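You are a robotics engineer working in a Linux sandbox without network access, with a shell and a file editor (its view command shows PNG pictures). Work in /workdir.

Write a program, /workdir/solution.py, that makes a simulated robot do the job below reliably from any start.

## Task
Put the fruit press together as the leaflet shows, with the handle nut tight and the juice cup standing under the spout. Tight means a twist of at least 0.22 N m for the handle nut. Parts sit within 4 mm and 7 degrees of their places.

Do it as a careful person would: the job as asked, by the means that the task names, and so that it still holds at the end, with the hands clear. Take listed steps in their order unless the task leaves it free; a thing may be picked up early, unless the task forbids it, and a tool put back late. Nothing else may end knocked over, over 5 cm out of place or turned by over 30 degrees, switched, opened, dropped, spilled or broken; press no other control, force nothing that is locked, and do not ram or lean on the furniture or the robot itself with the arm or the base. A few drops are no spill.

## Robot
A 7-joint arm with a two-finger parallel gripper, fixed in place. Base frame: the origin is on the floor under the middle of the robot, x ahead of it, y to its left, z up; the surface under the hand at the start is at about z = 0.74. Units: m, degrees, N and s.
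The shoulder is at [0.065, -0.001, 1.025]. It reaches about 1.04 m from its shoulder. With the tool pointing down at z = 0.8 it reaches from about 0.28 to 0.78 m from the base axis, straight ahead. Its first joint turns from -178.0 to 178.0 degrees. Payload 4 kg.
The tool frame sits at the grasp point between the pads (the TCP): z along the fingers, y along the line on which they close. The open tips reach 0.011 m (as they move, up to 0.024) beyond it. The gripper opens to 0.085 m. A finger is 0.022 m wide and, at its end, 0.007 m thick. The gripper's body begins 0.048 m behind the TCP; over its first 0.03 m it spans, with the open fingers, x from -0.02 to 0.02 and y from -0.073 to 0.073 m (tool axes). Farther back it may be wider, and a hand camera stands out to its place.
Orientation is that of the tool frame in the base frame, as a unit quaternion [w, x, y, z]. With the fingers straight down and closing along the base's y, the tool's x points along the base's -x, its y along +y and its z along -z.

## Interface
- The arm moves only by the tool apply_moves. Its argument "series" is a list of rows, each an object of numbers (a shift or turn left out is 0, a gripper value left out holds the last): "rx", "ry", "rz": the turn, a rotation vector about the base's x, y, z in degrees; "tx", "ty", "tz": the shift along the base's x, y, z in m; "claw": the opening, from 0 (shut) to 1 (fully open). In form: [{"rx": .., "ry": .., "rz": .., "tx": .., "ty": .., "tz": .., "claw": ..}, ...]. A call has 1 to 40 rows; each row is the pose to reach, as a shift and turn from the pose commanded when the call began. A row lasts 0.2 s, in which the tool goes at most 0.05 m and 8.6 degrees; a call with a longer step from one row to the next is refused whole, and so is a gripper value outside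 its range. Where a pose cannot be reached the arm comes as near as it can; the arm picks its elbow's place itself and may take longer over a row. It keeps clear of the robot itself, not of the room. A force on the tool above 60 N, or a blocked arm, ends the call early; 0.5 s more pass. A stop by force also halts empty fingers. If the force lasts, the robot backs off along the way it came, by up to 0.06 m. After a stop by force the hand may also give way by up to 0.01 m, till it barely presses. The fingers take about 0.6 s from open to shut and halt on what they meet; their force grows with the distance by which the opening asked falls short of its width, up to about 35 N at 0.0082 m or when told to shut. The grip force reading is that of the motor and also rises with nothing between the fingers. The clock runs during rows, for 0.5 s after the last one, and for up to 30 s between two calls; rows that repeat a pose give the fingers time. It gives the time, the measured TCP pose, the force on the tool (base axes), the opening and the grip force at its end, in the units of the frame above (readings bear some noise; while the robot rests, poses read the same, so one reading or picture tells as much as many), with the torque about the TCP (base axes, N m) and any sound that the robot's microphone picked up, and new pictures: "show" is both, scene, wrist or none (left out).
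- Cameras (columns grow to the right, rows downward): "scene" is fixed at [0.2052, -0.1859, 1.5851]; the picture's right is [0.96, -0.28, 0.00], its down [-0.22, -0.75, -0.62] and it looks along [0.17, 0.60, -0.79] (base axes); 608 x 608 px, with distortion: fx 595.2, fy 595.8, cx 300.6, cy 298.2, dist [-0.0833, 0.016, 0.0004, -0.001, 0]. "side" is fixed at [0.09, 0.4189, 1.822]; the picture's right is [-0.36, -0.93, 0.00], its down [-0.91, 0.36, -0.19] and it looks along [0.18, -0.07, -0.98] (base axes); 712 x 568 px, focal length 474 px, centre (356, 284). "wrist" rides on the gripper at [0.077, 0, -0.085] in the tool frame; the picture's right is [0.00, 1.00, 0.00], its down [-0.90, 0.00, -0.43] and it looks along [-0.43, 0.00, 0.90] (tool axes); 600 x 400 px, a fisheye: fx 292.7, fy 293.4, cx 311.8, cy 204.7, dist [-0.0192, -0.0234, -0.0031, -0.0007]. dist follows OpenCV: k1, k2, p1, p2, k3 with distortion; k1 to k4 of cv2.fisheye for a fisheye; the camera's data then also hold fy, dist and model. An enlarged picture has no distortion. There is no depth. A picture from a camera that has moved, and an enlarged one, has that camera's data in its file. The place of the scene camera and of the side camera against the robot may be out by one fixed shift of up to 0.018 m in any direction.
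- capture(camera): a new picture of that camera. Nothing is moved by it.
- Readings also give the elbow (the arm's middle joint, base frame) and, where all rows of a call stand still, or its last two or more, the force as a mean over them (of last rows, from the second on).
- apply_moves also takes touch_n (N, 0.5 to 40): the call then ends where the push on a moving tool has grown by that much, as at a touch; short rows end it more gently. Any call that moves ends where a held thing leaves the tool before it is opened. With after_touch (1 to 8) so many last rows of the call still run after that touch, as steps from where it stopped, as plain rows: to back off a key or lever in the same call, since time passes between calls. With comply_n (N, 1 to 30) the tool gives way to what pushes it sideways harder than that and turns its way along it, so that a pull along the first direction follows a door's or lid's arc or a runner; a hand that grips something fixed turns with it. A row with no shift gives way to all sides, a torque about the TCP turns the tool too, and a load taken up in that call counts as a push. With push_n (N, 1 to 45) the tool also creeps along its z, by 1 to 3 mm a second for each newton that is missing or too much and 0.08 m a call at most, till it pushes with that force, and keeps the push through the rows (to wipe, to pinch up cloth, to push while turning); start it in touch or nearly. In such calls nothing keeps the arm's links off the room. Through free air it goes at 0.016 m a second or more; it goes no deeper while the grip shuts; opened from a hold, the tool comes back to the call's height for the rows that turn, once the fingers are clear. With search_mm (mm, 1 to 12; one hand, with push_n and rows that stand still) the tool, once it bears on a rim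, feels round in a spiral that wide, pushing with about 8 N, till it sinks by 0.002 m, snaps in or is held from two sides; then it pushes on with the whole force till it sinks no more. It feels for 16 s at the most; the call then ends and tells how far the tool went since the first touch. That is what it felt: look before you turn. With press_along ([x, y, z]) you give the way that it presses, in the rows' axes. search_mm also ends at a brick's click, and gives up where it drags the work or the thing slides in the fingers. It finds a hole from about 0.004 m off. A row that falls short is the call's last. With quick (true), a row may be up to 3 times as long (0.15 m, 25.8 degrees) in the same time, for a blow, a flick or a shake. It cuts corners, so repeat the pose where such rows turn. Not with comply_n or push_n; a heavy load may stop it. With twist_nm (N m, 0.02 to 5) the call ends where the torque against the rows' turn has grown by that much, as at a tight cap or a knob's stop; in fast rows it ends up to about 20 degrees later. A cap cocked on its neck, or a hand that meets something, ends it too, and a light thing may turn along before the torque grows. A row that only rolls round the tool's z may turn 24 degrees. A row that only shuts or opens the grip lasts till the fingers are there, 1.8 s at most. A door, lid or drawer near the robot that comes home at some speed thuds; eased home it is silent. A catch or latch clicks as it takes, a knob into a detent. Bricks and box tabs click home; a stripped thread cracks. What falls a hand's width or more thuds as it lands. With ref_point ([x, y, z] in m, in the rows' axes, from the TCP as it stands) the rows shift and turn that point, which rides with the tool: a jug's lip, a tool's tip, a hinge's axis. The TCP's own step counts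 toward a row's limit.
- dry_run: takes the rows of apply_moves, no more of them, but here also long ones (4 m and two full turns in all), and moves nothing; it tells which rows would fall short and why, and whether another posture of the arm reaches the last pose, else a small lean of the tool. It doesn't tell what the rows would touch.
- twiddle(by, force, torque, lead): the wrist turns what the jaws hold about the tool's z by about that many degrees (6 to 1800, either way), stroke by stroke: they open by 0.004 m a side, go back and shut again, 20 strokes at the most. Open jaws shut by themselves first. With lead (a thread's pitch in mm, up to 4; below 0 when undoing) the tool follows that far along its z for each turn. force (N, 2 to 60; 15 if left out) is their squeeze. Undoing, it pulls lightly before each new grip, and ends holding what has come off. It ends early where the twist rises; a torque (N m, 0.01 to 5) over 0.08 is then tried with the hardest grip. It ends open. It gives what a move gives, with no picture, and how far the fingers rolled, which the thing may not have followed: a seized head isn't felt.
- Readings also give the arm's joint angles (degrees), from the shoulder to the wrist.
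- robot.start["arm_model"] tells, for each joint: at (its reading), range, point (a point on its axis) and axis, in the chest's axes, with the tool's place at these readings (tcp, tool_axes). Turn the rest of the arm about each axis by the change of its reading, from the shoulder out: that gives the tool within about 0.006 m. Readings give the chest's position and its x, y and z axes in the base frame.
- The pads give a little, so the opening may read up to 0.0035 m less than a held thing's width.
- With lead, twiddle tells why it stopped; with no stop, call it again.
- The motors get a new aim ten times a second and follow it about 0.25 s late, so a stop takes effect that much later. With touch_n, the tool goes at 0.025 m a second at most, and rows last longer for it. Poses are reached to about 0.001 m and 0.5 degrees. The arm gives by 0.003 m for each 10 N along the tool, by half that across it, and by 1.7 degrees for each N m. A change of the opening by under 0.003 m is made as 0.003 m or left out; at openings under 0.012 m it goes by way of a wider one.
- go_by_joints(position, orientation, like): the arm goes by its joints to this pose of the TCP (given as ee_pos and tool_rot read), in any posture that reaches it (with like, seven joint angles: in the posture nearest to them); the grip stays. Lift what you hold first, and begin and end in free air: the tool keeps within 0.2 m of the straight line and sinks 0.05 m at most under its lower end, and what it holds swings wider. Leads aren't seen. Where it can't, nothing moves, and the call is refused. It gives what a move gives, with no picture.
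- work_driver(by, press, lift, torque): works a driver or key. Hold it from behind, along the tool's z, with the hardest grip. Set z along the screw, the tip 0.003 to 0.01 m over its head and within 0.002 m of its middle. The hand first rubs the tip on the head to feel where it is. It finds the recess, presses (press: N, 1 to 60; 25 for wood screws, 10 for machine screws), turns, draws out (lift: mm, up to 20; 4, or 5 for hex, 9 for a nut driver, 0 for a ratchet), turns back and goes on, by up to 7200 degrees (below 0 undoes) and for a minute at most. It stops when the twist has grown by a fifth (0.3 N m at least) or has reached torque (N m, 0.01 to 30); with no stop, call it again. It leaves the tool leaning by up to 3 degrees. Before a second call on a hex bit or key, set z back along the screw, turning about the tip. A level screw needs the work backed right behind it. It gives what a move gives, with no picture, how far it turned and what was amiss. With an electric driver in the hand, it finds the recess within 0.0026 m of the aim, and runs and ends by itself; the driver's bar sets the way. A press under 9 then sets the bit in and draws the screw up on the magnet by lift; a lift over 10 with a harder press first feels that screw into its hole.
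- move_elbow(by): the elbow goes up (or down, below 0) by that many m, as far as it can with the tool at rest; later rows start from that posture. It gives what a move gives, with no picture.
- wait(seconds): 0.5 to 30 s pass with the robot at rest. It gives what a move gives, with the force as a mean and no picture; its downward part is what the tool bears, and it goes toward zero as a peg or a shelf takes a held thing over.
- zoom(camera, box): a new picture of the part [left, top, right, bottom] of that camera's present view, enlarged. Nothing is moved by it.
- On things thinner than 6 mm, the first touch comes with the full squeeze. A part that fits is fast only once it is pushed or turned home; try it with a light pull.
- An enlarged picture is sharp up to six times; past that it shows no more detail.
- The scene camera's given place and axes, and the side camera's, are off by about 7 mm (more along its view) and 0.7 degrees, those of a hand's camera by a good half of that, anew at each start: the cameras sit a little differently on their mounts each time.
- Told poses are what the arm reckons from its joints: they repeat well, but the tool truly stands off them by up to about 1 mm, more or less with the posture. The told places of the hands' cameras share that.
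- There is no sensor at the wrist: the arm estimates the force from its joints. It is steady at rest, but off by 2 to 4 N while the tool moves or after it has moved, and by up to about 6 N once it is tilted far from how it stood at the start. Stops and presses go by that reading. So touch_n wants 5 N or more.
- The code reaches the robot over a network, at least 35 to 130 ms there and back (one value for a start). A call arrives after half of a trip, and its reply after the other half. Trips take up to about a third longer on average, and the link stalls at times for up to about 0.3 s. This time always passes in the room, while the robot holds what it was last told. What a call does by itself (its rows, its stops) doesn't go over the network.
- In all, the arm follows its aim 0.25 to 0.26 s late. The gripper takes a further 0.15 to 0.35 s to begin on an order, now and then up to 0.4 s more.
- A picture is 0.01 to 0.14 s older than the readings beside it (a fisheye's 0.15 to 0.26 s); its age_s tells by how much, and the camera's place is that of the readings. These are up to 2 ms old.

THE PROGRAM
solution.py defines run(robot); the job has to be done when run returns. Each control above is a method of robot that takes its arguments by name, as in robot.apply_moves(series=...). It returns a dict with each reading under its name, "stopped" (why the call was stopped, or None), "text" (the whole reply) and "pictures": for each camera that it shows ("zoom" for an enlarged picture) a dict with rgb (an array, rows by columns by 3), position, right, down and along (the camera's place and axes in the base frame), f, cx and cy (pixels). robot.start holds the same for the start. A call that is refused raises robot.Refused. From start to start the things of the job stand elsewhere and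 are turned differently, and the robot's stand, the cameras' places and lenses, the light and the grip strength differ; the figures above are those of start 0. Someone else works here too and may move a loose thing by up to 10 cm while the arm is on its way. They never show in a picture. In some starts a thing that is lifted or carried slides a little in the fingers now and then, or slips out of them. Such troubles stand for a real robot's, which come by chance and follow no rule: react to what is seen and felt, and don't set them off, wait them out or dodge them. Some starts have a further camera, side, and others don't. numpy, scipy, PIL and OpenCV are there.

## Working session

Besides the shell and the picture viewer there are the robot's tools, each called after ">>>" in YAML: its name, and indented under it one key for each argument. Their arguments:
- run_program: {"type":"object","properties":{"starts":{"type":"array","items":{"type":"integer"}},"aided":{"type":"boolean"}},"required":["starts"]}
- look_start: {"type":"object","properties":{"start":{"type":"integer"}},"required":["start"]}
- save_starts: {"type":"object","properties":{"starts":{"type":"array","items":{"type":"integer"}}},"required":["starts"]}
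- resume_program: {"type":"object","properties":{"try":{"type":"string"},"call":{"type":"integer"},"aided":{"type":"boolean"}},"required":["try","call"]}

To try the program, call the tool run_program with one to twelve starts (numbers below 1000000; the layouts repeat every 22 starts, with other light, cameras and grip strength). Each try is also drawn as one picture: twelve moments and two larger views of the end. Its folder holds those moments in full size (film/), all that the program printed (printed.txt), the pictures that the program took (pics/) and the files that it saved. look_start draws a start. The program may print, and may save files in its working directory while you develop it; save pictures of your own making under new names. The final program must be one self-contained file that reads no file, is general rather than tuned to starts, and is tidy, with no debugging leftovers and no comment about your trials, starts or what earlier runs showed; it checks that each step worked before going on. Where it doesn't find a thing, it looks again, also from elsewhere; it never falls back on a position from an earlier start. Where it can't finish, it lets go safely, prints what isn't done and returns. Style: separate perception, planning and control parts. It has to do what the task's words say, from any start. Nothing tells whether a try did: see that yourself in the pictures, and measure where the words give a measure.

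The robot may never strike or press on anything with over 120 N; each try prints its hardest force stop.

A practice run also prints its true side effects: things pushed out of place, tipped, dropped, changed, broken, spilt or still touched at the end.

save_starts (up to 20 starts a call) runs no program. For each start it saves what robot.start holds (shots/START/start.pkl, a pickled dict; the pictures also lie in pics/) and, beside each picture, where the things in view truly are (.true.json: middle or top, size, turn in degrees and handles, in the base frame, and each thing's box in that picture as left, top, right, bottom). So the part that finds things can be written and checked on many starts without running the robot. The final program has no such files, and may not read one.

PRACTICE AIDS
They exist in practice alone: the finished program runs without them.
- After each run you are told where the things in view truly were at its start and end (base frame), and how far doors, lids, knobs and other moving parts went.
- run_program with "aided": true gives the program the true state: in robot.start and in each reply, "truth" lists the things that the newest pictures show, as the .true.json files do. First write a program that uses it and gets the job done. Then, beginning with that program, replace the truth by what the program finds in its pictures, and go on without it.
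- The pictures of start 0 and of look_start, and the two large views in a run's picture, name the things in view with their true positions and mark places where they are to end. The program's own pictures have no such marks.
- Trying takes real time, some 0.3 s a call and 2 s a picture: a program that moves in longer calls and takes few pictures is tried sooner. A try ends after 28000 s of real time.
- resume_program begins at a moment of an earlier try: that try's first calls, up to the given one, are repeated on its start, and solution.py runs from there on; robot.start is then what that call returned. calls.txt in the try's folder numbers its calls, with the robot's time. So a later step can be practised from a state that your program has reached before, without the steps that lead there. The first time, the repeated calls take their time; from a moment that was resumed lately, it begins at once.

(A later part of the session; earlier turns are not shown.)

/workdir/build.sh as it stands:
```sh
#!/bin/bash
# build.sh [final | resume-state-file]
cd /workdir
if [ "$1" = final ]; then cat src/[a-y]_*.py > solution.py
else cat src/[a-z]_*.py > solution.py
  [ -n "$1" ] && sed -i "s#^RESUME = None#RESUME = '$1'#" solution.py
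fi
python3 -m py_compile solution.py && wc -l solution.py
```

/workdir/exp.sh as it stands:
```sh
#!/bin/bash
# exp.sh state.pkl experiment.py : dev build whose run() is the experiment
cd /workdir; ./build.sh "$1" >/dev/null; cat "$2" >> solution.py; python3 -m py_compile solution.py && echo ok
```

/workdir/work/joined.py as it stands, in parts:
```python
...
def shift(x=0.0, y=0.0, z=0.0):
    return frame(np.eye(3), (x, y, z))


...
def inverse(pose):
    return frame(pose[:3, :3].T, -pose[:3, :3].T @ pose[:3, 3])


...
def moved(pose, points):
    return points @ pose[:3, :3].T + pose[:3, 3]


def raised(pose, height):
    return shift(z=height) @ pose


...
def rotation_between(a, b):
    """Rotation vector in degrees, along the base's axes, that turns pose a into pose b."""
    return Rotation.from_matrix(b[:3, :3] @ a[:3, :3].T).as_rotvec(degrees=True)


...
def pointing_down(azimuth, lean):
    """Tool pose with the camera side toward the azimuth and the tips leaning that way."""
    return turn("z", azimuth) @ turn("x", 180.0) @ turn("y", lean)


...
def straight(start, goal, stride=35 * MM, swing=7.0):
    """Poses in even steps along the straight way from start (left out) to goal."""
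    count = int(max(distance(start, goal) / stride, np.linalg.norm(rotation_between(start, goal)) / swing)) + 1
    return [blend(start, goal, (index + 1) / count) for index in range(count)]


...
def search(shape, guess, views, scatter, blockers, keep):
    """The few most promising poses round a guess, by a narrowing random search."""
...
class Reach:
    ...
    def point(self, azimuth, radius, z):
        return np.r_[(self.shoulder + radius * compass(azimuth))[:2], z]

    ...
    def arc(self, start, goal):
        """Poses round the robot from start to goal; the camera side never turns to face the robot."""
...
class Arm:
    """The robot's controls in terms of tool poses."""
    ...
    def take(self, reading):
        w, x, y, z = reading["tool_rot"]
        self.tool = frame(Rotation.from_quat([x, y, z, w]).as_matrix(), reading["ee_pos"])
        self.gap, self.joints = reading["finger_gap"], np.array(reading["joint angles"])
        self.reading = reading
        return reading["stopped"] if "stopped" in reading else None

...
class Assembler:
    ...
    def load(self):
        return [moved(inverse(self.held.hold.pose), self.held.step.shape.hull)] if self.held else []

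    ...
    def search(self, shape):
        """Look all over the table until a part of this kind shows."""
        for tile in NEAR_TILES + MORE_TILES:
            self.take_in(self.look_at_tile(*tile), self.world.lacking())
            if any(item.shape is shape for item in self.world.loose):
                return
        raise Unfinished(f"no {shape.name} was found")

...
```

```bash
cd /workdir; cat work/t7.py work/t8.py work/dev.py work/case.py work/mont.py work/sub.py; nproc; ls shots | head -40
```

```text
from dev import *
def load(path):
    S=pickle.load(open(path,'rb')); names={k.name:k for k in KIT}
    R=Reach.__new__(Reach); R.__dict__.update(S['reach'])
    W=World(S['base']); W.table=S['table']
    for key in ('mounted','loose','vacated'): setattr(W,key,[Item(names[n],p,q) for n,p,q in S[key]])
    W.fixtures=[Box(*b) for b in S['fixtures']]; P=Planner(W,R); P.area=S['area']
    return W,R,P
if __name__=='__main__':
  for s,out in ((0,0),(3,0),(7,0),(10,0),(7,.05),(7,.1)):
    W,R,P=load(f'../runs/011_start{s}/state18.pkl'); step=leaflet_steps()[18]
    if out: W.move_press(W.base,shift(*(out*compass(R.azimuth(W.base.centre))))@W.base.pose)
    nut=[i for i in W.loose if i.shape is NUT][0]
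    t=time.time(); p=P.transfer(nut,step,shift(.3,.3,1.1)@pointing_down(45,0))
    print(s,'r',round(R.radius(W.base.centre),3),p and (p.hold.kind,round(p.cost,2),R.posture(W.base.pose@p.seat@p.hold.pose).round()),round(time.time()-t,1))
    nut.pose=W.base.pose@p.seat@turn('z',-80); W.loose.remove(nut); W.mounted.append(nut); o=[]
    for k in range(5):
        t=time.time(); q=P.stroke(nut)
        o.append(f"{q.hold.kind[0]}/{q.hold.kind[3]} {q.step.twist:.0f} c{q.cost:.1f} j7 {R.posture(nut.pose@q.hold.pose)[6]:.0f} {time.time()-t:.1f}s"); nut.pose=nut.pose@turn('z',-q.step.twist)
    print('   ',' | '.join(o))
from t7 import *
for s in (24,25,36):
    W,R,P=load(f'../runs/019_start{s}/state10.pkl'); step=leaflet_steps()[10]
    seat=P.anchor_pose(step)@step.seats[0]; cloud=W.cloud(seat[:3,3])
    print(s,'r',round(R.radius(seat[:3,3]),3),'slot dir',round(wrapped(bearing(seat[:3,3]-W.base.centre)-R.azimuth(W.base.centre))), [(i.centre.round(3)) for i in W.loose if i.shape is STAVE])
    for h in holds_for(STAVE):
        if h.kind[1]!=54: continue
        t=seat@h.pose; db=R.within(t@shift(z=-.16))
        print('  ',h.kind,'spare %.0f'%((R.longest-np.linalg.norm(R.wrist(t)-R.shoulder))*1000),'strain %.1f up %.1f back %.1f'%(R.strain(t),R.strain(raised(t,.028)),R.strain(db)),'j',R.posture(t)[4:].round(),R.posture(db)[5].round(),'awk %.1f crowd %.1f %.1f'%(P.awkwardness(t),crowding(t,h.width,cloud,W.table),crowding(t,h.width+.008,cloud,W.table)))
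"""loads the source parts into one namespace for offline tests"""
import glob,sys,pickle,time
sys.path.insert(0,'/workdir/work')
import types
S=types.ModuleType('S'); sys.modules['S']=S
exec(compile(''.join(open(f).read() for f in sorted(glob.glob('/workdir/src/[a-y]_*.py'))),'/workdir/work/joined.py','exec'),S.__dict__)
open('/workdir/work/joined.py','w').write(''.join(open(f).read() for f in sorted(glob.glob('/workdir/src/[a-y]_*.py'))))
globals().update({k:v for k,v in S.__dict__.items() if not k.startswith('__')})
from mont import mont
np.set_printoptions(precision=4,suppress=True,linewidth=160)
def rgb_of(view): return (np.clip(cv2.cvtColor(view.lab,cv2.COLOR_Lab2RGB),0,1)*255).astype('u1')
def overlay(view,items,blockers=(),im=None):
    im=rgb_of(view) if im is None else im
    for shape,pose in items:
        m=match(shape,pose,view,blockers,2.0); r=misfit(view,m,pose)
        for u,w,e in zip(view.project(moved(pose,m[0])),m[3],r):
            cv2.circle(im,(int(u[0]*8),int(u[1]*8)),9,(255,255,0) if w>.4 and abs(e)<1.3 else (255,0,255),-1,cv2.LINE_AA,3)
    return im
def desc(T): return f"[{T[0,3]*1000:.1f} {T[1,3]*1000:.1f} {T[2,3]*1000:.1f}] yaw {bearing(T[:3,0]):.1f} tilt {angle_between(T[:3,2],UP):.1f}"
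from dev import *
SH={k.name:k for k in list(KIT)+[BASE]}
def case(f):
    c=pickle.load(open(f,'rb')); V=[]
    for pic,mount,tool,gap in c['views']:
        V.append(View(dict(pic,rgb=cv2.imdecode(pic['jpg'],1)),mount,tool,gap))
    B=[(Box if n=='Box' else Tube)(**d) for n,d in c['blockers']]
    return SH[c['shape']],c,V,B
import sys
from PIL import Image, ImageDraw
def mont(files, out, cols=3, size=None, labels=None):
    ims=[Image.open(f).convert('RGB') if isinstance(f,str) else Image.fromarray(f) for f in files]
    if size: ims=[i.resize((size,int(i.height*size/i.width)),Image.LANCZOS) for i in ims]
    w=max(i.width for i in ims); h=max(i.height for i in ims)
    rows=(len(ims)+cols-1)//cols
    M=Image.new('RGB',(w*cols,h*rows))
    d=ImageDraw.Draw(M)
    for k,i in enumerate(ims):
        M.paste(i,((k%cols)*w,(k//cols)*h))
        if labels: d.text(((k%cols)*w+3,(k//cols)*h+3),str(labels[k]),fill=(255,255,0))
    M.save(out)
if __name__=='__main__':
    mont(sys.argv[4:],sys.argv[1],int(sys.argv[2]),int(sys.argv[3]) or None, labels=[f[-28:] for f in sys.argv[4:]])
def sub(path, old, new, count=1):
    path = '/workdir/src/' + path
    s = open(path).read()
    assert old in s, (path, old)
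    open(path, 'w').write(s.replace(old, new, count))
2
0
1
10
11
12
13
14
15
16
17
18
19
2
3
4
5
6
7
8
9
```

```bash
cd /workdir/runs/019_start29; ls | head -20; python3 ../../work/mont.py /tmp/m.png 4 400 fits/v089.jpg fits/v090.jpg fits/v092.jpg fits/v093.jpg fits/v094.jpg fits/v096.jpg fits/v097.jpg fits/v098.jpg
```

```text
calls.txt
cases
film
film.png
fits
log.txt
pics
printed.txt
solution.py
state0.pkl
state1.pkl
state2.pkl
state3.pkl
state4.pkl
state5.pkl
state6.pkl
```

View /tmp/m.png

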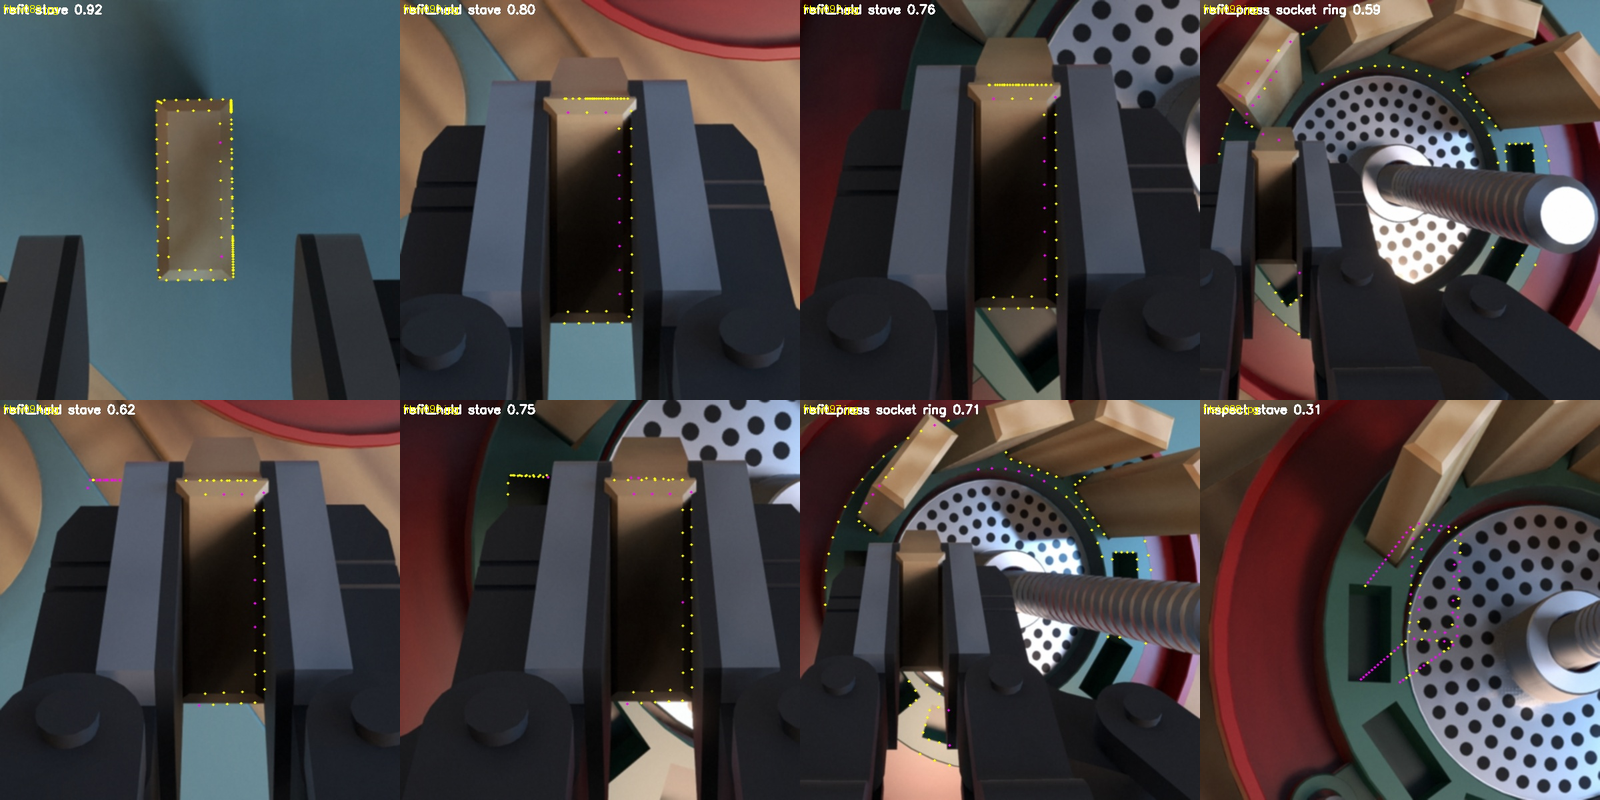

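```bash
cd /workdir/work; cat > t9.py <<'E'
from case import *
import re,os
for s in (23,28,29,31,33,34,35,39):
    d=f'../runs/019_start{s}'; L=open(d+'/log.txt').read().split('\n'); out=[]; last=None
    for l in L:
        m=re.search(r'(v\d+) refit_held stave',l)
        if m: last=m.group(1); 
        if 'refit_held' in l and not m: last=None
        if 'place L' in l: pl=re.search(r'k\((-?\d+), (\d+)',l)
        m=re.search(r'lowered (\w+) h ([-\d.]+)',l)
        if m and last:
            c=pickle.load(open(f'{d}/cases/{last}_refit_held_stave.pkl','rb'))
            T=inverse(c['views'][0][2])@c['fit']
            n=T[:3,1]*np.sign(T[1,1])
            foot=moved(T,np.zeros(3))
            out.append(f"{'ok' if m.group(1)=='True' else 'HU'} L{pl.group(1)} y{foot[1]*1000:+.1f} rx{np.degrees(n[2]):+.1f} rz{np.degrees(-n[0]):+.1f}")
    print(s,' | '.join(out))
E
python3 t9.py
```

```text
23 ok L27 y+0.1 rx+0.7 rz+0.7 | HU L20 y-0.1 rx+1.1 rz-0.7 | ok L20 y+0.2 rx+0.5 rz+0.1 | ok L20 y+0.2 rx+0.5 rz-0.0 | ok L-25 y+0.1 rx+0.3 rz-1.3 | HU L20 y+0.1 rx+1.0 rz-0.7 | ok L20 y+1.8 rx-0.9 rz-0.1 | HU L20 y-0.0 rx+0.8 rz-0.1 | HU L20 y+0.6 rx+0.2 rz-0.0 | ok L20 y+0.9 rx-0.1 rz-0.1 | HU L20 y-0.0 rx+0.7 rz+0.0 | HU L20 y+0.2 rx+0.5 rz+0.1 | ok L20 y+0.3 rx+0.4 rz+0.0 | ok L20 y-1.0 rx+1.6 rz+0.7 | ok L20 y+0.4 rx+0.3 rz+0.1 | HU L20 y+0.3 rx+0.9 rz-0.9 | HU L20 y+1.5 rx-0.7 rz+0.0 | HU L20 y+2.1 rx-1.2 rz-0.0 | HU L27 y+2.7 rx-1.5 rz-0.5 | HU L27 y+1.0 rx-0.5 rz+0.2 | HU L27 y+3.2 rx-1.9 rz-0.8 | ok L27 y+0.3 rx+0.5 rz+0.6
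28 ok L27 y-0.6 rx+0.2 rz+0.3 | ok L20 y+0.4 rx-0.7 rz+0.1 | ok L20 y+0.3 rx-0.5 rz+0.1 | ok L20 y+0.1 rx-0.3 rz+0.1 | ok L20 y+0.6 rx-0.8 rz+0.1 | ok L20 y+0.6 rx-0.8 rz+0.1 | ok L20 y+0.2 rx-0.4 rz+0.1 | ok L20 y-0.4 rx+0.1 rz+0.2 | ok L20 y-0.5 rx+0.2 rz+0.1 | ok L20 y-0.1 rx-0.2 rz+0.1
29 ok L27 y-1.6 rx+0.2 rz+0.5 | ok L20 y-0.2 rx-1.0 rz+0.3 | HU L27 y-7.9 rx+3.8 rz+3.1 | HU L27 y-5.0 rx+1.8 rz+1.8 | HU L27 y-4.2 rx+1.3 rz+1.5 | ok L27 y-1.2 rx-0.2 rz+0.4 | ok L27 y-1.4 rx+0.1 rz+0.2 | HU L27 y+1.2 rx-2.2 rz-0.8 | HU L27 y+1.3 rx-2.4 rz-0.7 | HU L27 y+1.3 rx-2.2 rz-0.9 | HU L27 y+1.2 rx-2.2 rz-0.7 | HU L27 y+1.2 rx-2.1 rz-0.9 | HU L27 y+1.2 rx-2.3 rz-0.7 | HU L27 y-9.8 rx+5.0 rz+4.0 | ok L27 y-21.4 rx+12.8 rz+8.8
31 ok L20 y-0.1 rx-1.2 rz+0.9 | ok L20 y+0.3 rx-0.9 rz-0.3 | ok L20 y+0.6 rx-1.2 rz-0.1 | ok L-25 y-0.8 rx-0.2 rz-0.7 | ok L20 y+0.4 rx-1.0 rz-0.1 | ok L20 y-0.1 rx-1.2 rz+0.9 | ok L20 y-0.1 rx-1.1 rz+0.9 | ok L20 y+0.7 rx-1.3 rz-0.1 | ok L20 y+0.5 rx-1.1 rz-0.2 | ok L20 y+0.1 rx-1.4 rz+1.0
33 ok L20 y-0.2 rx-1.0 rz+0.8 | ok L20 y+0.0 rx-0.8 rz+0.3 | ok L20 y+0.3 rx-1.0 rz+0.1 | ok L-25 y-0.9 rx+0.2 rz+0.1 | ok L20 y-0.1 rx-1.1 rz+1.0 | ok L20 y-1.0 rx-0.1 rz+0.5 | ok L20 y+0.3 rx-1.0 rz+0.1 | ok L20 y-0.7 rx-0.2 rz+0.2 | ok L20 y+0.3 rx-1.0 rz+0.2 | ok L20 y-0.2 rx-1.0 rz+0.8
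34 ok L27 y+0.1 rx-0.2 rz+0.0 | ok L20 y+0.2 rx-0.2 rz-0.0 | ok L20 y+0.2 rx-0.3 rz+0.0 | ok L-25 y-0.6 rx+0.6 rz+0.5 | HU L20 y+0.6 rx-0.6 rz-0.0 | ok L20 y+0.8 rx-0.8 rz-0.1 | HU L20 y+0.2 rx-0.3 rz-0.1 | HU L20 y+0.1 rx-0.2 rz-0.0 | HU L20 y+0.0 rx-0.1 rz-0.0 | ok L20 y+0.0 rx-0.2 rz+0.0 | HU L20 y-0.2 rx+0.1 rz+0.0 | ok L20 y-0.8 rx+0.6 rz+0.1 | ok L20 y+0.2 rx-0.3 rz-0.0 | ok L20 y-1.2 rx+1.0 rz+0.1 | ok L20 y+0.8 rx-0.8 rz-0.1
35 HU L27 y+0.2 rx+0.4 rz+0.1 | HU L27 y+0.8 rx-0.2 rz-0.0 | HU L27 y+1.9 rx-0.6 rz-0.3 | HU L27 y+0.2 rx+0.4 rz-0.0 | ok L27 y+1.1 rx-0.5 rz-0.1 | ok L20 y+0.0 rx+0.5 rz+0.0 | ok L20 y+0.8 rx-0.2 rz+0.1 | ok L-25 y+0.3 rx+0.2 rz-0.0 | HU L20 y-0.3 rx+0.7 rz+0.0 | ok L20 y+1.5 rx-0.8 rz-0.1 | HU L20 y+0.2 rx+0.3 rz+0.0 | HU L20 y+0.5 rx+0.0 rz-0.0 | HU L20 y+0.7 rx-0.1 rz-0.1 | HU L27 y+0.3 rx+0.1 rz+0.2 | ok L27 y+0.8 rx-0.4 rz+0.2 | ok L20 y+0.9 rx-0.3 rz+0.0 | ok L20 y-0.4 rx+0.8 rz+0.0 | ok L-25 y+0.9 rx-0.3 rz-0.0 | HU L20 y+0.5 rx+0.0 rz-0.0 | HU L20 y+2.0 rx-1.2 rz-0.2 | HU L20 y+2.9 rx-2.0 rz-0.2 | HU L27 y+4.0 rx-2.5 rz-1.0 | ok L27 y+0.1 rx-0.0 rz+0.5
39 ok L27 y-0.4 rx+0.3 rz+0.5 | ok L20 y+1.2 rx-1.0 rz+0.2 | ok L20 y-0.6 rx+0.6 rz+0.3 | ok L20 y-0.3 rx+0.3 rz+0.2 | ok L27 y-0.4 rx+0.3 rz+0.4 | HU L27 y+0.1 rx-0.1 rz+0.3 | ok L27 y+0.1 rx-0.2 rz+0.3 | HU L27 y-0.2 rx+0.1 rz+0.5 | HU L27 y-0.1 rx+0.0 rz+0.4 | ok L27 y-0.1 rx-0.0 rz+0.4 | ok L27 y-0.2 rx+0.1 rz+0.5 | ok L27 y-0.3 rx+0.2 rz+0.4 | HU L27 y+0.1 rx-0.1 rz+0.4 | ok L27 y+0.3 rx-0.4 rz+0.4
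```

```bash
cd /workdir/runs; grep -n -B7 "lowered False" 019_start34/log.txt | grep -v "apply_moves" | cut -c1-190 | head -60
```

```text
101-[335|c152]   v047 refit_held stave [417.1 407.3 838.5] y-172.1 t0.1 s0.87/0.87 n71 d[0.0, 0.0, -0.1] r[0.1, -0.0, 0.0]
102-[335|c153]   v048 refit_press ring [410.2 459.1 813.2] y133.8 t0.1 s0.81/0.81 n191 d[0.1, 0.2, 0.8] r[-0.0, -0.1, -0.0]
103-[335|c153]     seen e[0.2, 0.3, 22.3] r[0.1, -0.1, 0.1]
104-[335|c153]   place L20 k(20, 60, 0.0, 180) d0 c1.6 q [84, 32, 40, 97, -10, 42, -37]
105-[337|c154]     pre  e[1.1, 0.9, 22.0] r[0.2, -0.1, -0.3]
107-[340|c155]     post e[-1.2, -1.5, 12.3] r[-0.3, 0.1, 0.1] True
108:[340|c155]   lowered False h 12.3 F[-0.6, 0.4, -1.3]
--
126-[385|c180]   v058 refit_held stave [446.5 422.5 838.4] y-135.8 t0.3 s0.88/0.88 n74 d[0.1, 0.0, -0.2] r[0.0, 0.0, -0.1]
127-[385|c181]   v059 refit_press ring [410.0 459.4 813.3] y133.8 t0.1 s0.84/0.84 n148 d[-0.1, 0.2, 0.9] r[-0.0, -0.1, -0.0]
128-[385|c181]     seen e[-0.7, -0.2, 22.2] r[-0.0, 0.3, 0.3]
129-[385|c181]   place L20 k(20, 60, 0.0, 180) d0 c1.5 q [67, 30, 28, 97, -23, 38, 16]
130-[387|c182]     pre  e[2.2, 0.0, 22.0] r[-0.2, -0.5, -0.1]
132-[391|c183]     post e[-2.2, -0.5, 11.6] r[-0.2, 0.5, -0.1] True
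133:[391|c183]   lowered False h 11.5 F[-1.0, -2.6, -0.9]
--
136-[399|c189]   v062 refit_held stave [446.9 421.8 838.5] y-135.9 t0.4 s0.87/0.87 n72 d[-0.0, -0.0, 0.1] r[0.1, 0.0, -0.0]
137-[399|c190]   v063 refit_press ring [410.1 459.3 812.9] y133.8 t0.1 s0.85/0.85 n146 d[0.0, -0.1, 0.5] r[0.0, -0.1, -0.0]
138-[399|c190]     seen e[-0.6, 0.6, 22.5] r[-0.2, 0.3, 0.3]
139-[399|c190]   place L20 k(20, 60, 0.0, 180) d0 c1.5 q [66, 29, 27, 99, -23, 34, 16]
140-[401|c191]     pre  e[1.5, -0.1, 22.8] r[0.1, -0.4, -0.1]
142-[404|c192]     post e[-1.9, -0.1, 11.8] r[-0.3, 0.8, -0.1] True
143:[404|c192]   lowered False h 11.7 F[-1.2, -0.5, -2.8]
--
146-[413|c198]   v066 refit_held stave [445.7 421.4 838.8] y-135.7 t0.3 s0.87/0.87 n71 d[0.0, -0.0, 0.0] r[0.1, 0.0, -0.0]
147-[413|c199]   v067 refit_press ring [410.0 459.5 813.0] y134.0 t0.1 s0.83/0.83 n151 d[0.3, 0.3, 0.6] r[0.1, -0.0, 0.0]
148-[413|c199]     seen e[0.8, 0.1, 22.8] r[-0.2, -0.1, 0.3]
149-[413|c199]   place L20 k(20, 60, 0.0, 180) d0 c1.5 q [65, 28, 25, 101, -22, 31, 16]
150-[415|c200]     pre  e[0.8, 0.4, 21.6] r[0.3, -0.0, 0.3]
152-[418|c201]     post e[-1.3, 0.1, 12.1] r[0.1, 0.4, -0.2] True
153:[418|c201]   lowered False h 12.0 F[-1.2, 0.5, 0.6]
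--
181-[497|c239]   v080 refit_held stave [461.3 449.7 837.9] y-99.9 t0.3 s0.88/0.88 n75 d[0.0, -0.0, -0.0] r[0.0, 0.0, -0.0]
182-[497|c240]   v081 refit_press ring [409.9 459.3 813.0] y133.9 t0.2 s0.81/0.81 n131 d[0.0, -0.2, 0.6] r[-0.0, -0.2, 0.0]
183-[497|c240]     seen e[0.5, 0.3, 21.7] r[0.1, -0.2, 0.1]
184-[497|c240]   place L20 k(20, 60, 0.0, 180) d0 c1.5 q [44, 34, 4, 85, -20, 46, 51]
185-[499|c241]     pre  e[1.1, -0.1, 22.0] r[0.0, -0.2, 0.1]
187-[502|c242]     post e[-1.1, 0.5, 11.9] r[0.1, 0.3, 0.2] True
188:[502|c242]   lowered False h 11.9 F[-0.4, -0.7, 0.1]
```

```bash
cd /workdir/work; cat > t10.py <<'E'
import re,sys
for s in sys.argv[1:]:
    L=open(f'../runs/{s}/log.txt').read().split('\n'); print(s)
    for i,l in enumerate(L):
        m=re.search(r'lowered (\w+) h ([-\d.]+)',l)
        if m:
            blk='\n'.join(L[i-8:i])
            if 'refit_held stave' not in blk: continue
            g=lambda p:(re.findall(p,blk) or ['-'])[-1]
            print('  ',m.group(1)[0],'seen',g(r'seen e(\[.*?\])'),'pre',g(r'pre  e(\[.*?\])'),'post',g(r'post e(\[.*?\])'),'q',g(r'q (\[.*?\])'),g(r'joint angles: (\[.*?\])'))
E
python3 t10.py 019_start28 019_start35 019_start39 | cut -c1-200; grep -h -m2 "commanded pose now" ../runs/019_start35/log.txt | cut -c150-600
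```

```text
019_start28
   T seen [0.3, -0.3, 22.5] pre [-0.6, -0.3, 21.4] post [-0.4, 0.9, 0.3] q [46, 26, -3, 105, 2, 22, 2] -
   T seen [-0.3, 0.8, 22.5] pre [-0.6, -0.6, 22.2] post [-0.2, 0.2, 0.5] q [40, 35, -3, 84, -18, 48, 57] -
   T seen [0.1, 0.0, 22.0] pre [-0.5, 0.5, 22.1] post [-0.2, 0.1, 0.5] q [41, 45, -3, 64, -18, 69, 88] -
   T seen [1.2, 0.7, 21.9] pre [-0.7, -0.9, 21.7] post [-0.5, -0.0, -0.1] q [83, 48, 37, 65, -8, 68, -75] -
   T seen [0.5, 0.7, 21.5] pre [-0.7, -0.4, 21.2] post [-0.3, -0.1, 0.2] q [82, 37, 28, 84, -4, 48, -43] -
   T seen [0.3, 0.8, 22.1] pre [-1.6, -0.4, 22.3] post [-0.1, -0.3, 0.0] q [73, 29, 18, 97, -13, 36, 4] -
   T seen [0.4, 0.9, 20.5] pre [-1.7, 0.9, 22.6] post [0.1, -0.5, -0.4] q [60, 27, 13, 99, -28, 42, 57] -
   T seen [0.6, 0.5, 20.9] pre [-0.6, 0.3, 22.4] post [-0.4, 0.4, 0.5] q [52, 32, 12, 91, -31, 59, 99] -
   T seen [-0.5, 0.4, 22.0] pre [-0.1, -1.1, 22.1] post [-0.4, -0.3, 0.6] q [101, 45, 64, 90, -24, 60, -57] -
   T seen [0.2, -0.5, 21.1] pre [-0.5, -1.2, 22.4] post [-0.3, 0.0, 0.6] q [53, 28, -6, 98, 25, 42, -59] -
019_start35
   F seen [-0.4, -0.3, 20.8] pre [-1.2, -1.2, 21.9] post [1.1, 0.8, 11.5] q [78, 29, 2, 100, 22, 28, -41] [77.9, 30.3, 2.5, 100.1, 21.8, 26.4, -41.6]
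   F seen [0.8, 0.3, 22.1] pre [-1.7, -1.3, 22.0] post [1.3, -0.1, 10.6] q [77, 29, 2, 101, 24, 26, -43] [78.2, 29.8, 2.8, 102.1, 24.8, 23.5, -44.5]
   F seen [-0.2, 1.0, 21.8] pre [-0.2, -1.6, 21.4] post [1.0, -0.2, 10.6] q [78, 28, 2, 103, 27, 22, -47] [79.8, 29.3, 4.6, 104.6, 28.4, 19.9, -49.0]
   F seen [-0.4, 0.2, 21.5] pre [-0.7, -1.5, 21.5] post [0.7, 0.1, 10.7] q [71, 30, -8, 99, 32, 31, -50] [71.5, 30.6, -7.1, 100.6, 33.4, 27.8, -51.4]
   T seen [0.3, -0.2, 22.6] pre [-0.4, -0.1, 21.2] post [-0.0, -0.7, -0.2] q [71, 29, -8, 101, 33, 28, -51] -
   T seen [-0.0, -0.0, 21.2] pre [-1.2, -0.4, 22.3] post [0.9, -0.8, -0.7] q [63, 27, -4, 98, -8, 35, 27] -
   T seen [0.2, -0.5, 22.0] pre [-0.6, -0.6, 21.7] post [0.5, -0.1, -0.5] q [48, 31, -14, 92, -14, 49, 73] -
   T seen [-0.9, -0.6, 22.3] pre [0.9, -0.6, 22.1] post [-0.1, -0.2, -0.0] q [76, 37, -6, 83, 31, 68, 65] -
   F seen [-0.3, -0.8, 21.9] pre [-0.2, -1.2, 21.7] post [0.4, 1.4, 11.1] q [77, 29, 8, 95, 18, 46, -66] [77.3, 30.4, 8.0, 95.3, 18.1, 44.7, -66.2]
   T seen [-0.5, -0.1, 22.0] pre [0.2, -0.8, 21.6] post [-0.2, -0.6, -0.4] q [76, 28, 7, 97, 19, 44, -66] -
   F seen [-0.4, -0.7, 22.5] pre [1.9, 0.7, 22.7] post [-1.8, -0.2, 11.0] q [62, 28, -1, 98, 8, 34, -16] [61.8, 28.5, -1.0, 99.2, 8.3, 31.9, -16.4]
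   F seen [-0.2, 0.5, 21.9] pre [0.8, 0.8, 22.0] post [-1.2, 0.3, 11.2] q [61, 27, -2, 100, 10, 31, -18] [61.2, 28.1, -1.9, 100.7, 10.2, 29.8, -18.3]
   F seen [0.1, -0.1, 22.5] pre [0.7, 0.9, 22.4] post [-1.0, -0.2, 11.5] q [60, 26, -3, 102, 12, 29, -20] [60.7, 27.6, -2.8, 102.2, 12.0, 27.7, -20.3]
   F seen [0.3, -0.4, 23.3] pre [0.3, 1.9, 21.7] post [-1.9, -0.9, 11.8] q [61, 26, -4, 106, 19, 23, -26] [61.2, 27.0, -2.8, 106.3, 18.9, 20.7, -27.6]
   T seen [-1.0, -0.4, 21.8] pre [0.9, 1.2, 21.6] post [-0.7, 0.3, -0.2] q [59, 26, -4, 107, 19, 20, -26] -
   T seen [-0.3, -0.4, 21.4] pre [0.6, 1.0, 22.2] post [0.3, -0.2, -0.7] q [45, 34, -15, 87, -4, 42, 34] -
   T seen [-0.2, -0.4, 21.9] pre [-0.5, 1.0, 21.6] post [0.1, 0.4, -0.4] q [43, 43, -20, 71, -6, 58, 70] -
   T seen [0.3, -0.9, 22.8] pre [-0.9, -0.6, 22.6] post [0.8, 0.4, 0.4] q [74, 52, -12, 55, 34, 81, 71] -
   F seen [0.7, -0.4, 22.0] pre [0.2, 1.9, 21.7] post [-1.0, -0.8, 10.9] q [79, 39, 2, 76, 20, 57, -71] [79.2, 40.0, 2.5, 76.8, 19.9, 54.6, -71.2]
   F seen [1.1, -0.7, 21.5] pre [0.4, 1.0, 21.5] post [-0.6, -0.7, 10.2] q [79, 38, 2, 78, 20, 54, -71] [78.7, 39.3, 2.2, 78.3, 19.9, 52.6, -71.1]
   F seen [0.5, -0.6, 21.7] pre [0.4, 2.2, 21.5] post [-0.3, -2.4, 12.3] q [79, 38, 2, 79, 20, 52, -72] [79.0, 38.7, 2.3, 79.3, 20.4, 51.3, -72.0]
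   F seen [-0.0, 4.1, 22.7] pre [0.8, 0.9, 22.0] post [-2.2, -0.5, 11.9] q [88, 39, 8, 83, 30, 49, -83] [87.5, 38.2, 9.2, 87.3, 31.2, 42.9, -86.0]
   T seen [-0.7, -2.0, 21.7] pre [0.6, 1.6, 22.0] post [0.1, -0.2, 0.4] q [86, 38, 7, 85, 32, 47, -86] -
019_start39
   T seen [0.4, 0.6, 21.5] pre [0.3, -0.4, 21.7] post [-0.1, 0.5, 0.6] q [68, 37, 22, 87, -21, 32, 11] -
   T seen [0.8, 0.3, 22.2] pre [1.0, 0.6, 22.0] post [0.2, -0.2, -0.4] q [54, 39, 16, 78, -30, 54, 58] -
   T seen [0.8, 0.6, 21.8] pre [-0.5, -0.3, 21.7] post [0.4, 0.7, -0.1] q [46, 43, 12, 69, -30, 68, 94] -
   T seen [-0.1, 0.9, 22.4] pre [-0.2, 1.6, 21.0] post [-0.3, -0.2, 0.1] q [84, 55, 63, 68, -30, 70, -56] -
   T seen [-0.8, 1.2, 22.2] pre [0.7, 0.4, 22.2] post [-0.6, -0.2, 0.3] q [51, 36, -4, 86, 32, 41, -62] -
   F seen [0.1, 0.7, 22.2] pre [1.2, 0.6, 22.5] post [-1.1, -0.1, 11.0] q [32, 38, -18, 85, 18, 32, -8] [31.5, 39.0, -18.0, 86.0, 17.6, 29.6, -7.9]
   T seen [-0.1, -0.1, 22.5] pre [0.1, 0.7, 22.2] post [0.5, 0.3, 0.0] q [31, 38, -18, 86, 16, 30, -6] -
   F seen [0.0, 0.0, 22.1] pre [1.2, 0.5, 22.2] post [0.1, 0.3, 10.9] q [21, 50, -32, 67, 7, 48, 42] [20.5, 50.3, -32.3, 68.1, 7.4, 46.5, 42.4]
   F seen [0.1, 0.8, 22.2] pre [1.4, -0.0, 21.8] post [0.2, 0.8, 11.3] q [21, 50, -32, 67, 6, 48, 43] [21.2, 50.3, -31.3, 67.4, 6.8, 47.3, 42.4]
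   T seen [0.2, 0.6, 22.7] pre [1.4, 0.8, 21.9] post [0.4, -0.7, -0.7] q [21, 49, -31, 67, 6, 48, 43] [21.1, 50.9, -30.7, 68.6, 5.9, 45.5, 43.4]
   T seen [0.6, 0.4, 22.3] pre [0.2, -0.4, 22.4] post [-0.3, 0.5, 0.2] q [28, 64, -31, 33, 2, 81, 79] -
   T seen [-0.6, 0.8, 22.2] pre [0.9, 1.4, 20.4] post [-0.4, -0.3, -0.4] q [67, 62, 24, 34, 5, 81, -80] -
   F seen [0.3, 1.0, 21.9] pre [1.2, 0.9, 21.6] post [-0.4, 0.3, 10.9] q [68, 45, 14, 69, 13, 48, -54] [67.9, 46.9, 14.3, 67.9, 12.8, 48.5, -54.5]
   T seen [0.7, 0.4, 22.6] pre [-0.0, 0.6, 21.7] post [-0.1, 1.1, 0.1] q [67, 45, 14, 69, 13, 48, -54] -
 -41.6] | stopped in row 14: the force on the tool changed by as much as was asked; the commanded pose now lies on the row's line, as far along as the tool got
-44.5] | stopped in row 14: the force on the tool changed by as much as was asked; the commanded pose now lies on the row's line, as far along as the tool got
```

```bash
cd /workdir/runs; sed -n 175,186p 019_start34/calls.txt | cut -c1-900; grep -rh "commanded pose now" 00[2-9]*/printed.txt 00[2-9]*/log.txt 2>/dev/null | head -3 | cut -c1-900
```

```text
175 376.9 s apply_moves
176 381.4 s apply_moves
177 381.5 s zoom
178 381.8 s zoom
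179 385.3 s apply_moves
180 385.5 s zoom
181 385.8 s zoom
182 387.4 s apply_moves
183 390.7 s apply_moves
184 393.3 s apply_moves
185 395.1 s apply_moves
186 395.3 s zoom
palm [0.4649 0.4655 0.8903] [-1.3, 1.2, -0.6] [-0.17, -0.15, -0.02] 0.0281 0.2 stopped in row 6: the force on the tool changed by as much as was asked; the commanded pose now lies on the row's line, as far along as the tool got t 51.8
stopped in row 6: the force on the tool changed by as much as was asked; the commanded pose now lies on the row's line, as far along as the tool got
[191|c71]   ! apply_moves {'touch_n': 8.0} contact_force: [0.1, 2.0, 1.2] | moment: [-0.32, 0.01, -0.04] | finger_gap: 0.0099 | gripper_force: 31.0 | joint angles: [67.2, 35.1, 8.8, 92.9, 6.1, 26.9, -21.3] | stopped in row 15: the force on the tool changed by as much as was asked; the commanded pose now lies on the row's line, as far along as the tool got
```

```bash
cd /workdir; cat > work/x_track.py <<'E'

def run(robot):
    arm = Arm(robot); R = arm.reach
    out = open('track.txt', 'w')
    st = dict(cmd=arm.tool)
    def go(poses, label, **k):
        o = st['cmd']; rows = []
        for p in poses:
            v = np.r_[p[:3, 3] - o[:3, 3], rotation_between(o, p)]
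            rows.append(dict(zip(("tx", "ty", "tz", "rx", "ry", "rz"), map(float, v))))
        s = arm.take(robot.apply_moves(series=rows, **k)); st['cmd'] = poses[-1]; rep(label + (' STOP' if s else ''))
    def rep(label):
        c = st['cmd']; foot = shift(z=0.06)
        print(f"{label:14s} e{np.round((arm.tool[:3,3]-c[:3,3])*1000,1).tolist()} r{np.round(rotation_between(c,arm.tool),2).tolist()} foot{np.round(((arm.tool@foot)[:3,3]-(c@foot)[:3,3])*1000,1).tolist()} q{arm.joints.round(1).tolist()}", file=out, flush=True)
    for az, r, yaw, lean in ((50, .55, 0, 20), (60, .55, 70, 20), (45, .62, -80, 27)):
        goal = shift(*R.point(az, r, 1.08)) @ pointing_down(az + yaw, lean)
        P = R.arc(st['cmd'], goal); go(P + P[-1:] * 3, 'arrive')
        for rep_ in range(2):
            hov = raised(goal, -0.04)
            go(straight(st['cmd'], hov, 0.02) + [hov] * 3, 'hover')
            arm.take(robot.wait(seconds=1.0)); rep(' wait1')
            h2 = shift(x=0.0005, y=-0.0004) @ hov
            go([h2], 'small')
            arm.take(robot.wait(seconds=1.0)); rep(' wait1')
            go([h2], 'same')
            go([h2], 'same')
            low = raised(h2, -0.007)
            go(straight(h2, low, 0.002), 'down7', touch_n=16)
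            arm.take(robot.wait(seconds=1.0)); rep(' wait1')
            l2 = raised(low, -0.004)
            go(straight(low, l2, 0.0015), 'down4', touch_n=16)
            l3 = raised(l2, -0.004)
            go(straight(l2, l3, 0.0015), 'down4', touch_n=16)
            go([shift(x=0.001) @ l3], 'x+1')
            go([shift(x=0.002) @ l3], 'x+2')
            go([shift(x=0.001) @ l3], 'x+1')
            go([l3], 'x0')
            go(straight(l3, goal, 0.02), 'up')
E
./exp.sh "" work/x_track.py
```

```text
ok
```

>>> run_program:
  starts: [35]

```text
start 35: the program ran to its end; ended at 120 s after 93 calls; force stops 0; side effects: none; picture: runs/020_start35/film.png
truly, at the start (base frame, m): press base middle [0.278, 0.493, 0.839], turned -38.0 degrees; socket ring middle [0.122, 0.856, 0.756], turned 141.0 degrees; top hoop middle [-0.039, 0.786, 0.756], turned 138.0 degrees; stave middle [0.362, 0.331, 0.785], turned -48.0 degrees; stave middle [0.4, 0.29, 0.785], turned -48.0 degrees; stave middle [0.437, 0.25, 0.785], turned -48.0 degrees; stave middle [0.474, 0.209, 0.785], turned -48.0 degrees; stave middle [0.511, 0.169, 0.785], turned -48.0 degrees; stave middle [0.41, 0.375, 0.785], turned -48.0 degrees; stave middle [0.448, 0.334, 0.785], turned -48.0 degrees; stave middle [0.485, 0.294, 0.785], turned -48.0 degrees; stave middle [0.522, 0.253, 0.785], turned -48.0 degrees; stave middle [0.559, 0.212, 0.785], turned -48.0 degrees; drain disc middle [0.059, 0.589, 0.76], turned 135.0 degrees; pressing plate middle [0.198, 0.672, 0.762], turned 135.0 degrees; spacer block middle [0.476, 0.421, 0.756], turned 132.0 degrees
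truly, at the end (base frame, m): press base middle [0.278, 0.493, 0.839], turned -38.0 degrees; socket ring middle [0.122, 0.856, 0.756], turned 141.0 degrees; top hoop middle [-0.039, 0.786, 0.756], turned 138.0 degrees; stave middle [0.362, 0.331, 0.785], turned -48.0 degrees; stave middle [0.4, 0.29, 0.785], turned -48.0 degrees; stave middle [0.437, 0.25, 0.785], turned -48.0 degrees; stave middle [0.474, 0.209, 0.785], turned -48.0 degrees; stave middle [0.511, 0.169, 0.785], turned -48.0 degrees; stave middle [0.41, 0.375, 0.785], turned -48.0 degrees; stave middle [0.448, 0.334, 0.785], turned -48.0 degrees; stave middle [0.485, 0.294, 0.785], turned -48.0 degrees; stave middle [0.522, 0.253, 0.785], turned -48.0 degrees; stave middle [0.559, 0.212, 0.785], turned -48.0 degrees; drain disc middle [0.059, 0.589, 0.76], turned 135.0 degrees; pressing plate middle [0.198, 0.672, 0.762], turned 135.0 degrees; spacer block middle [0.476, 0.421, 0.756], turned 132.0 degrees
```

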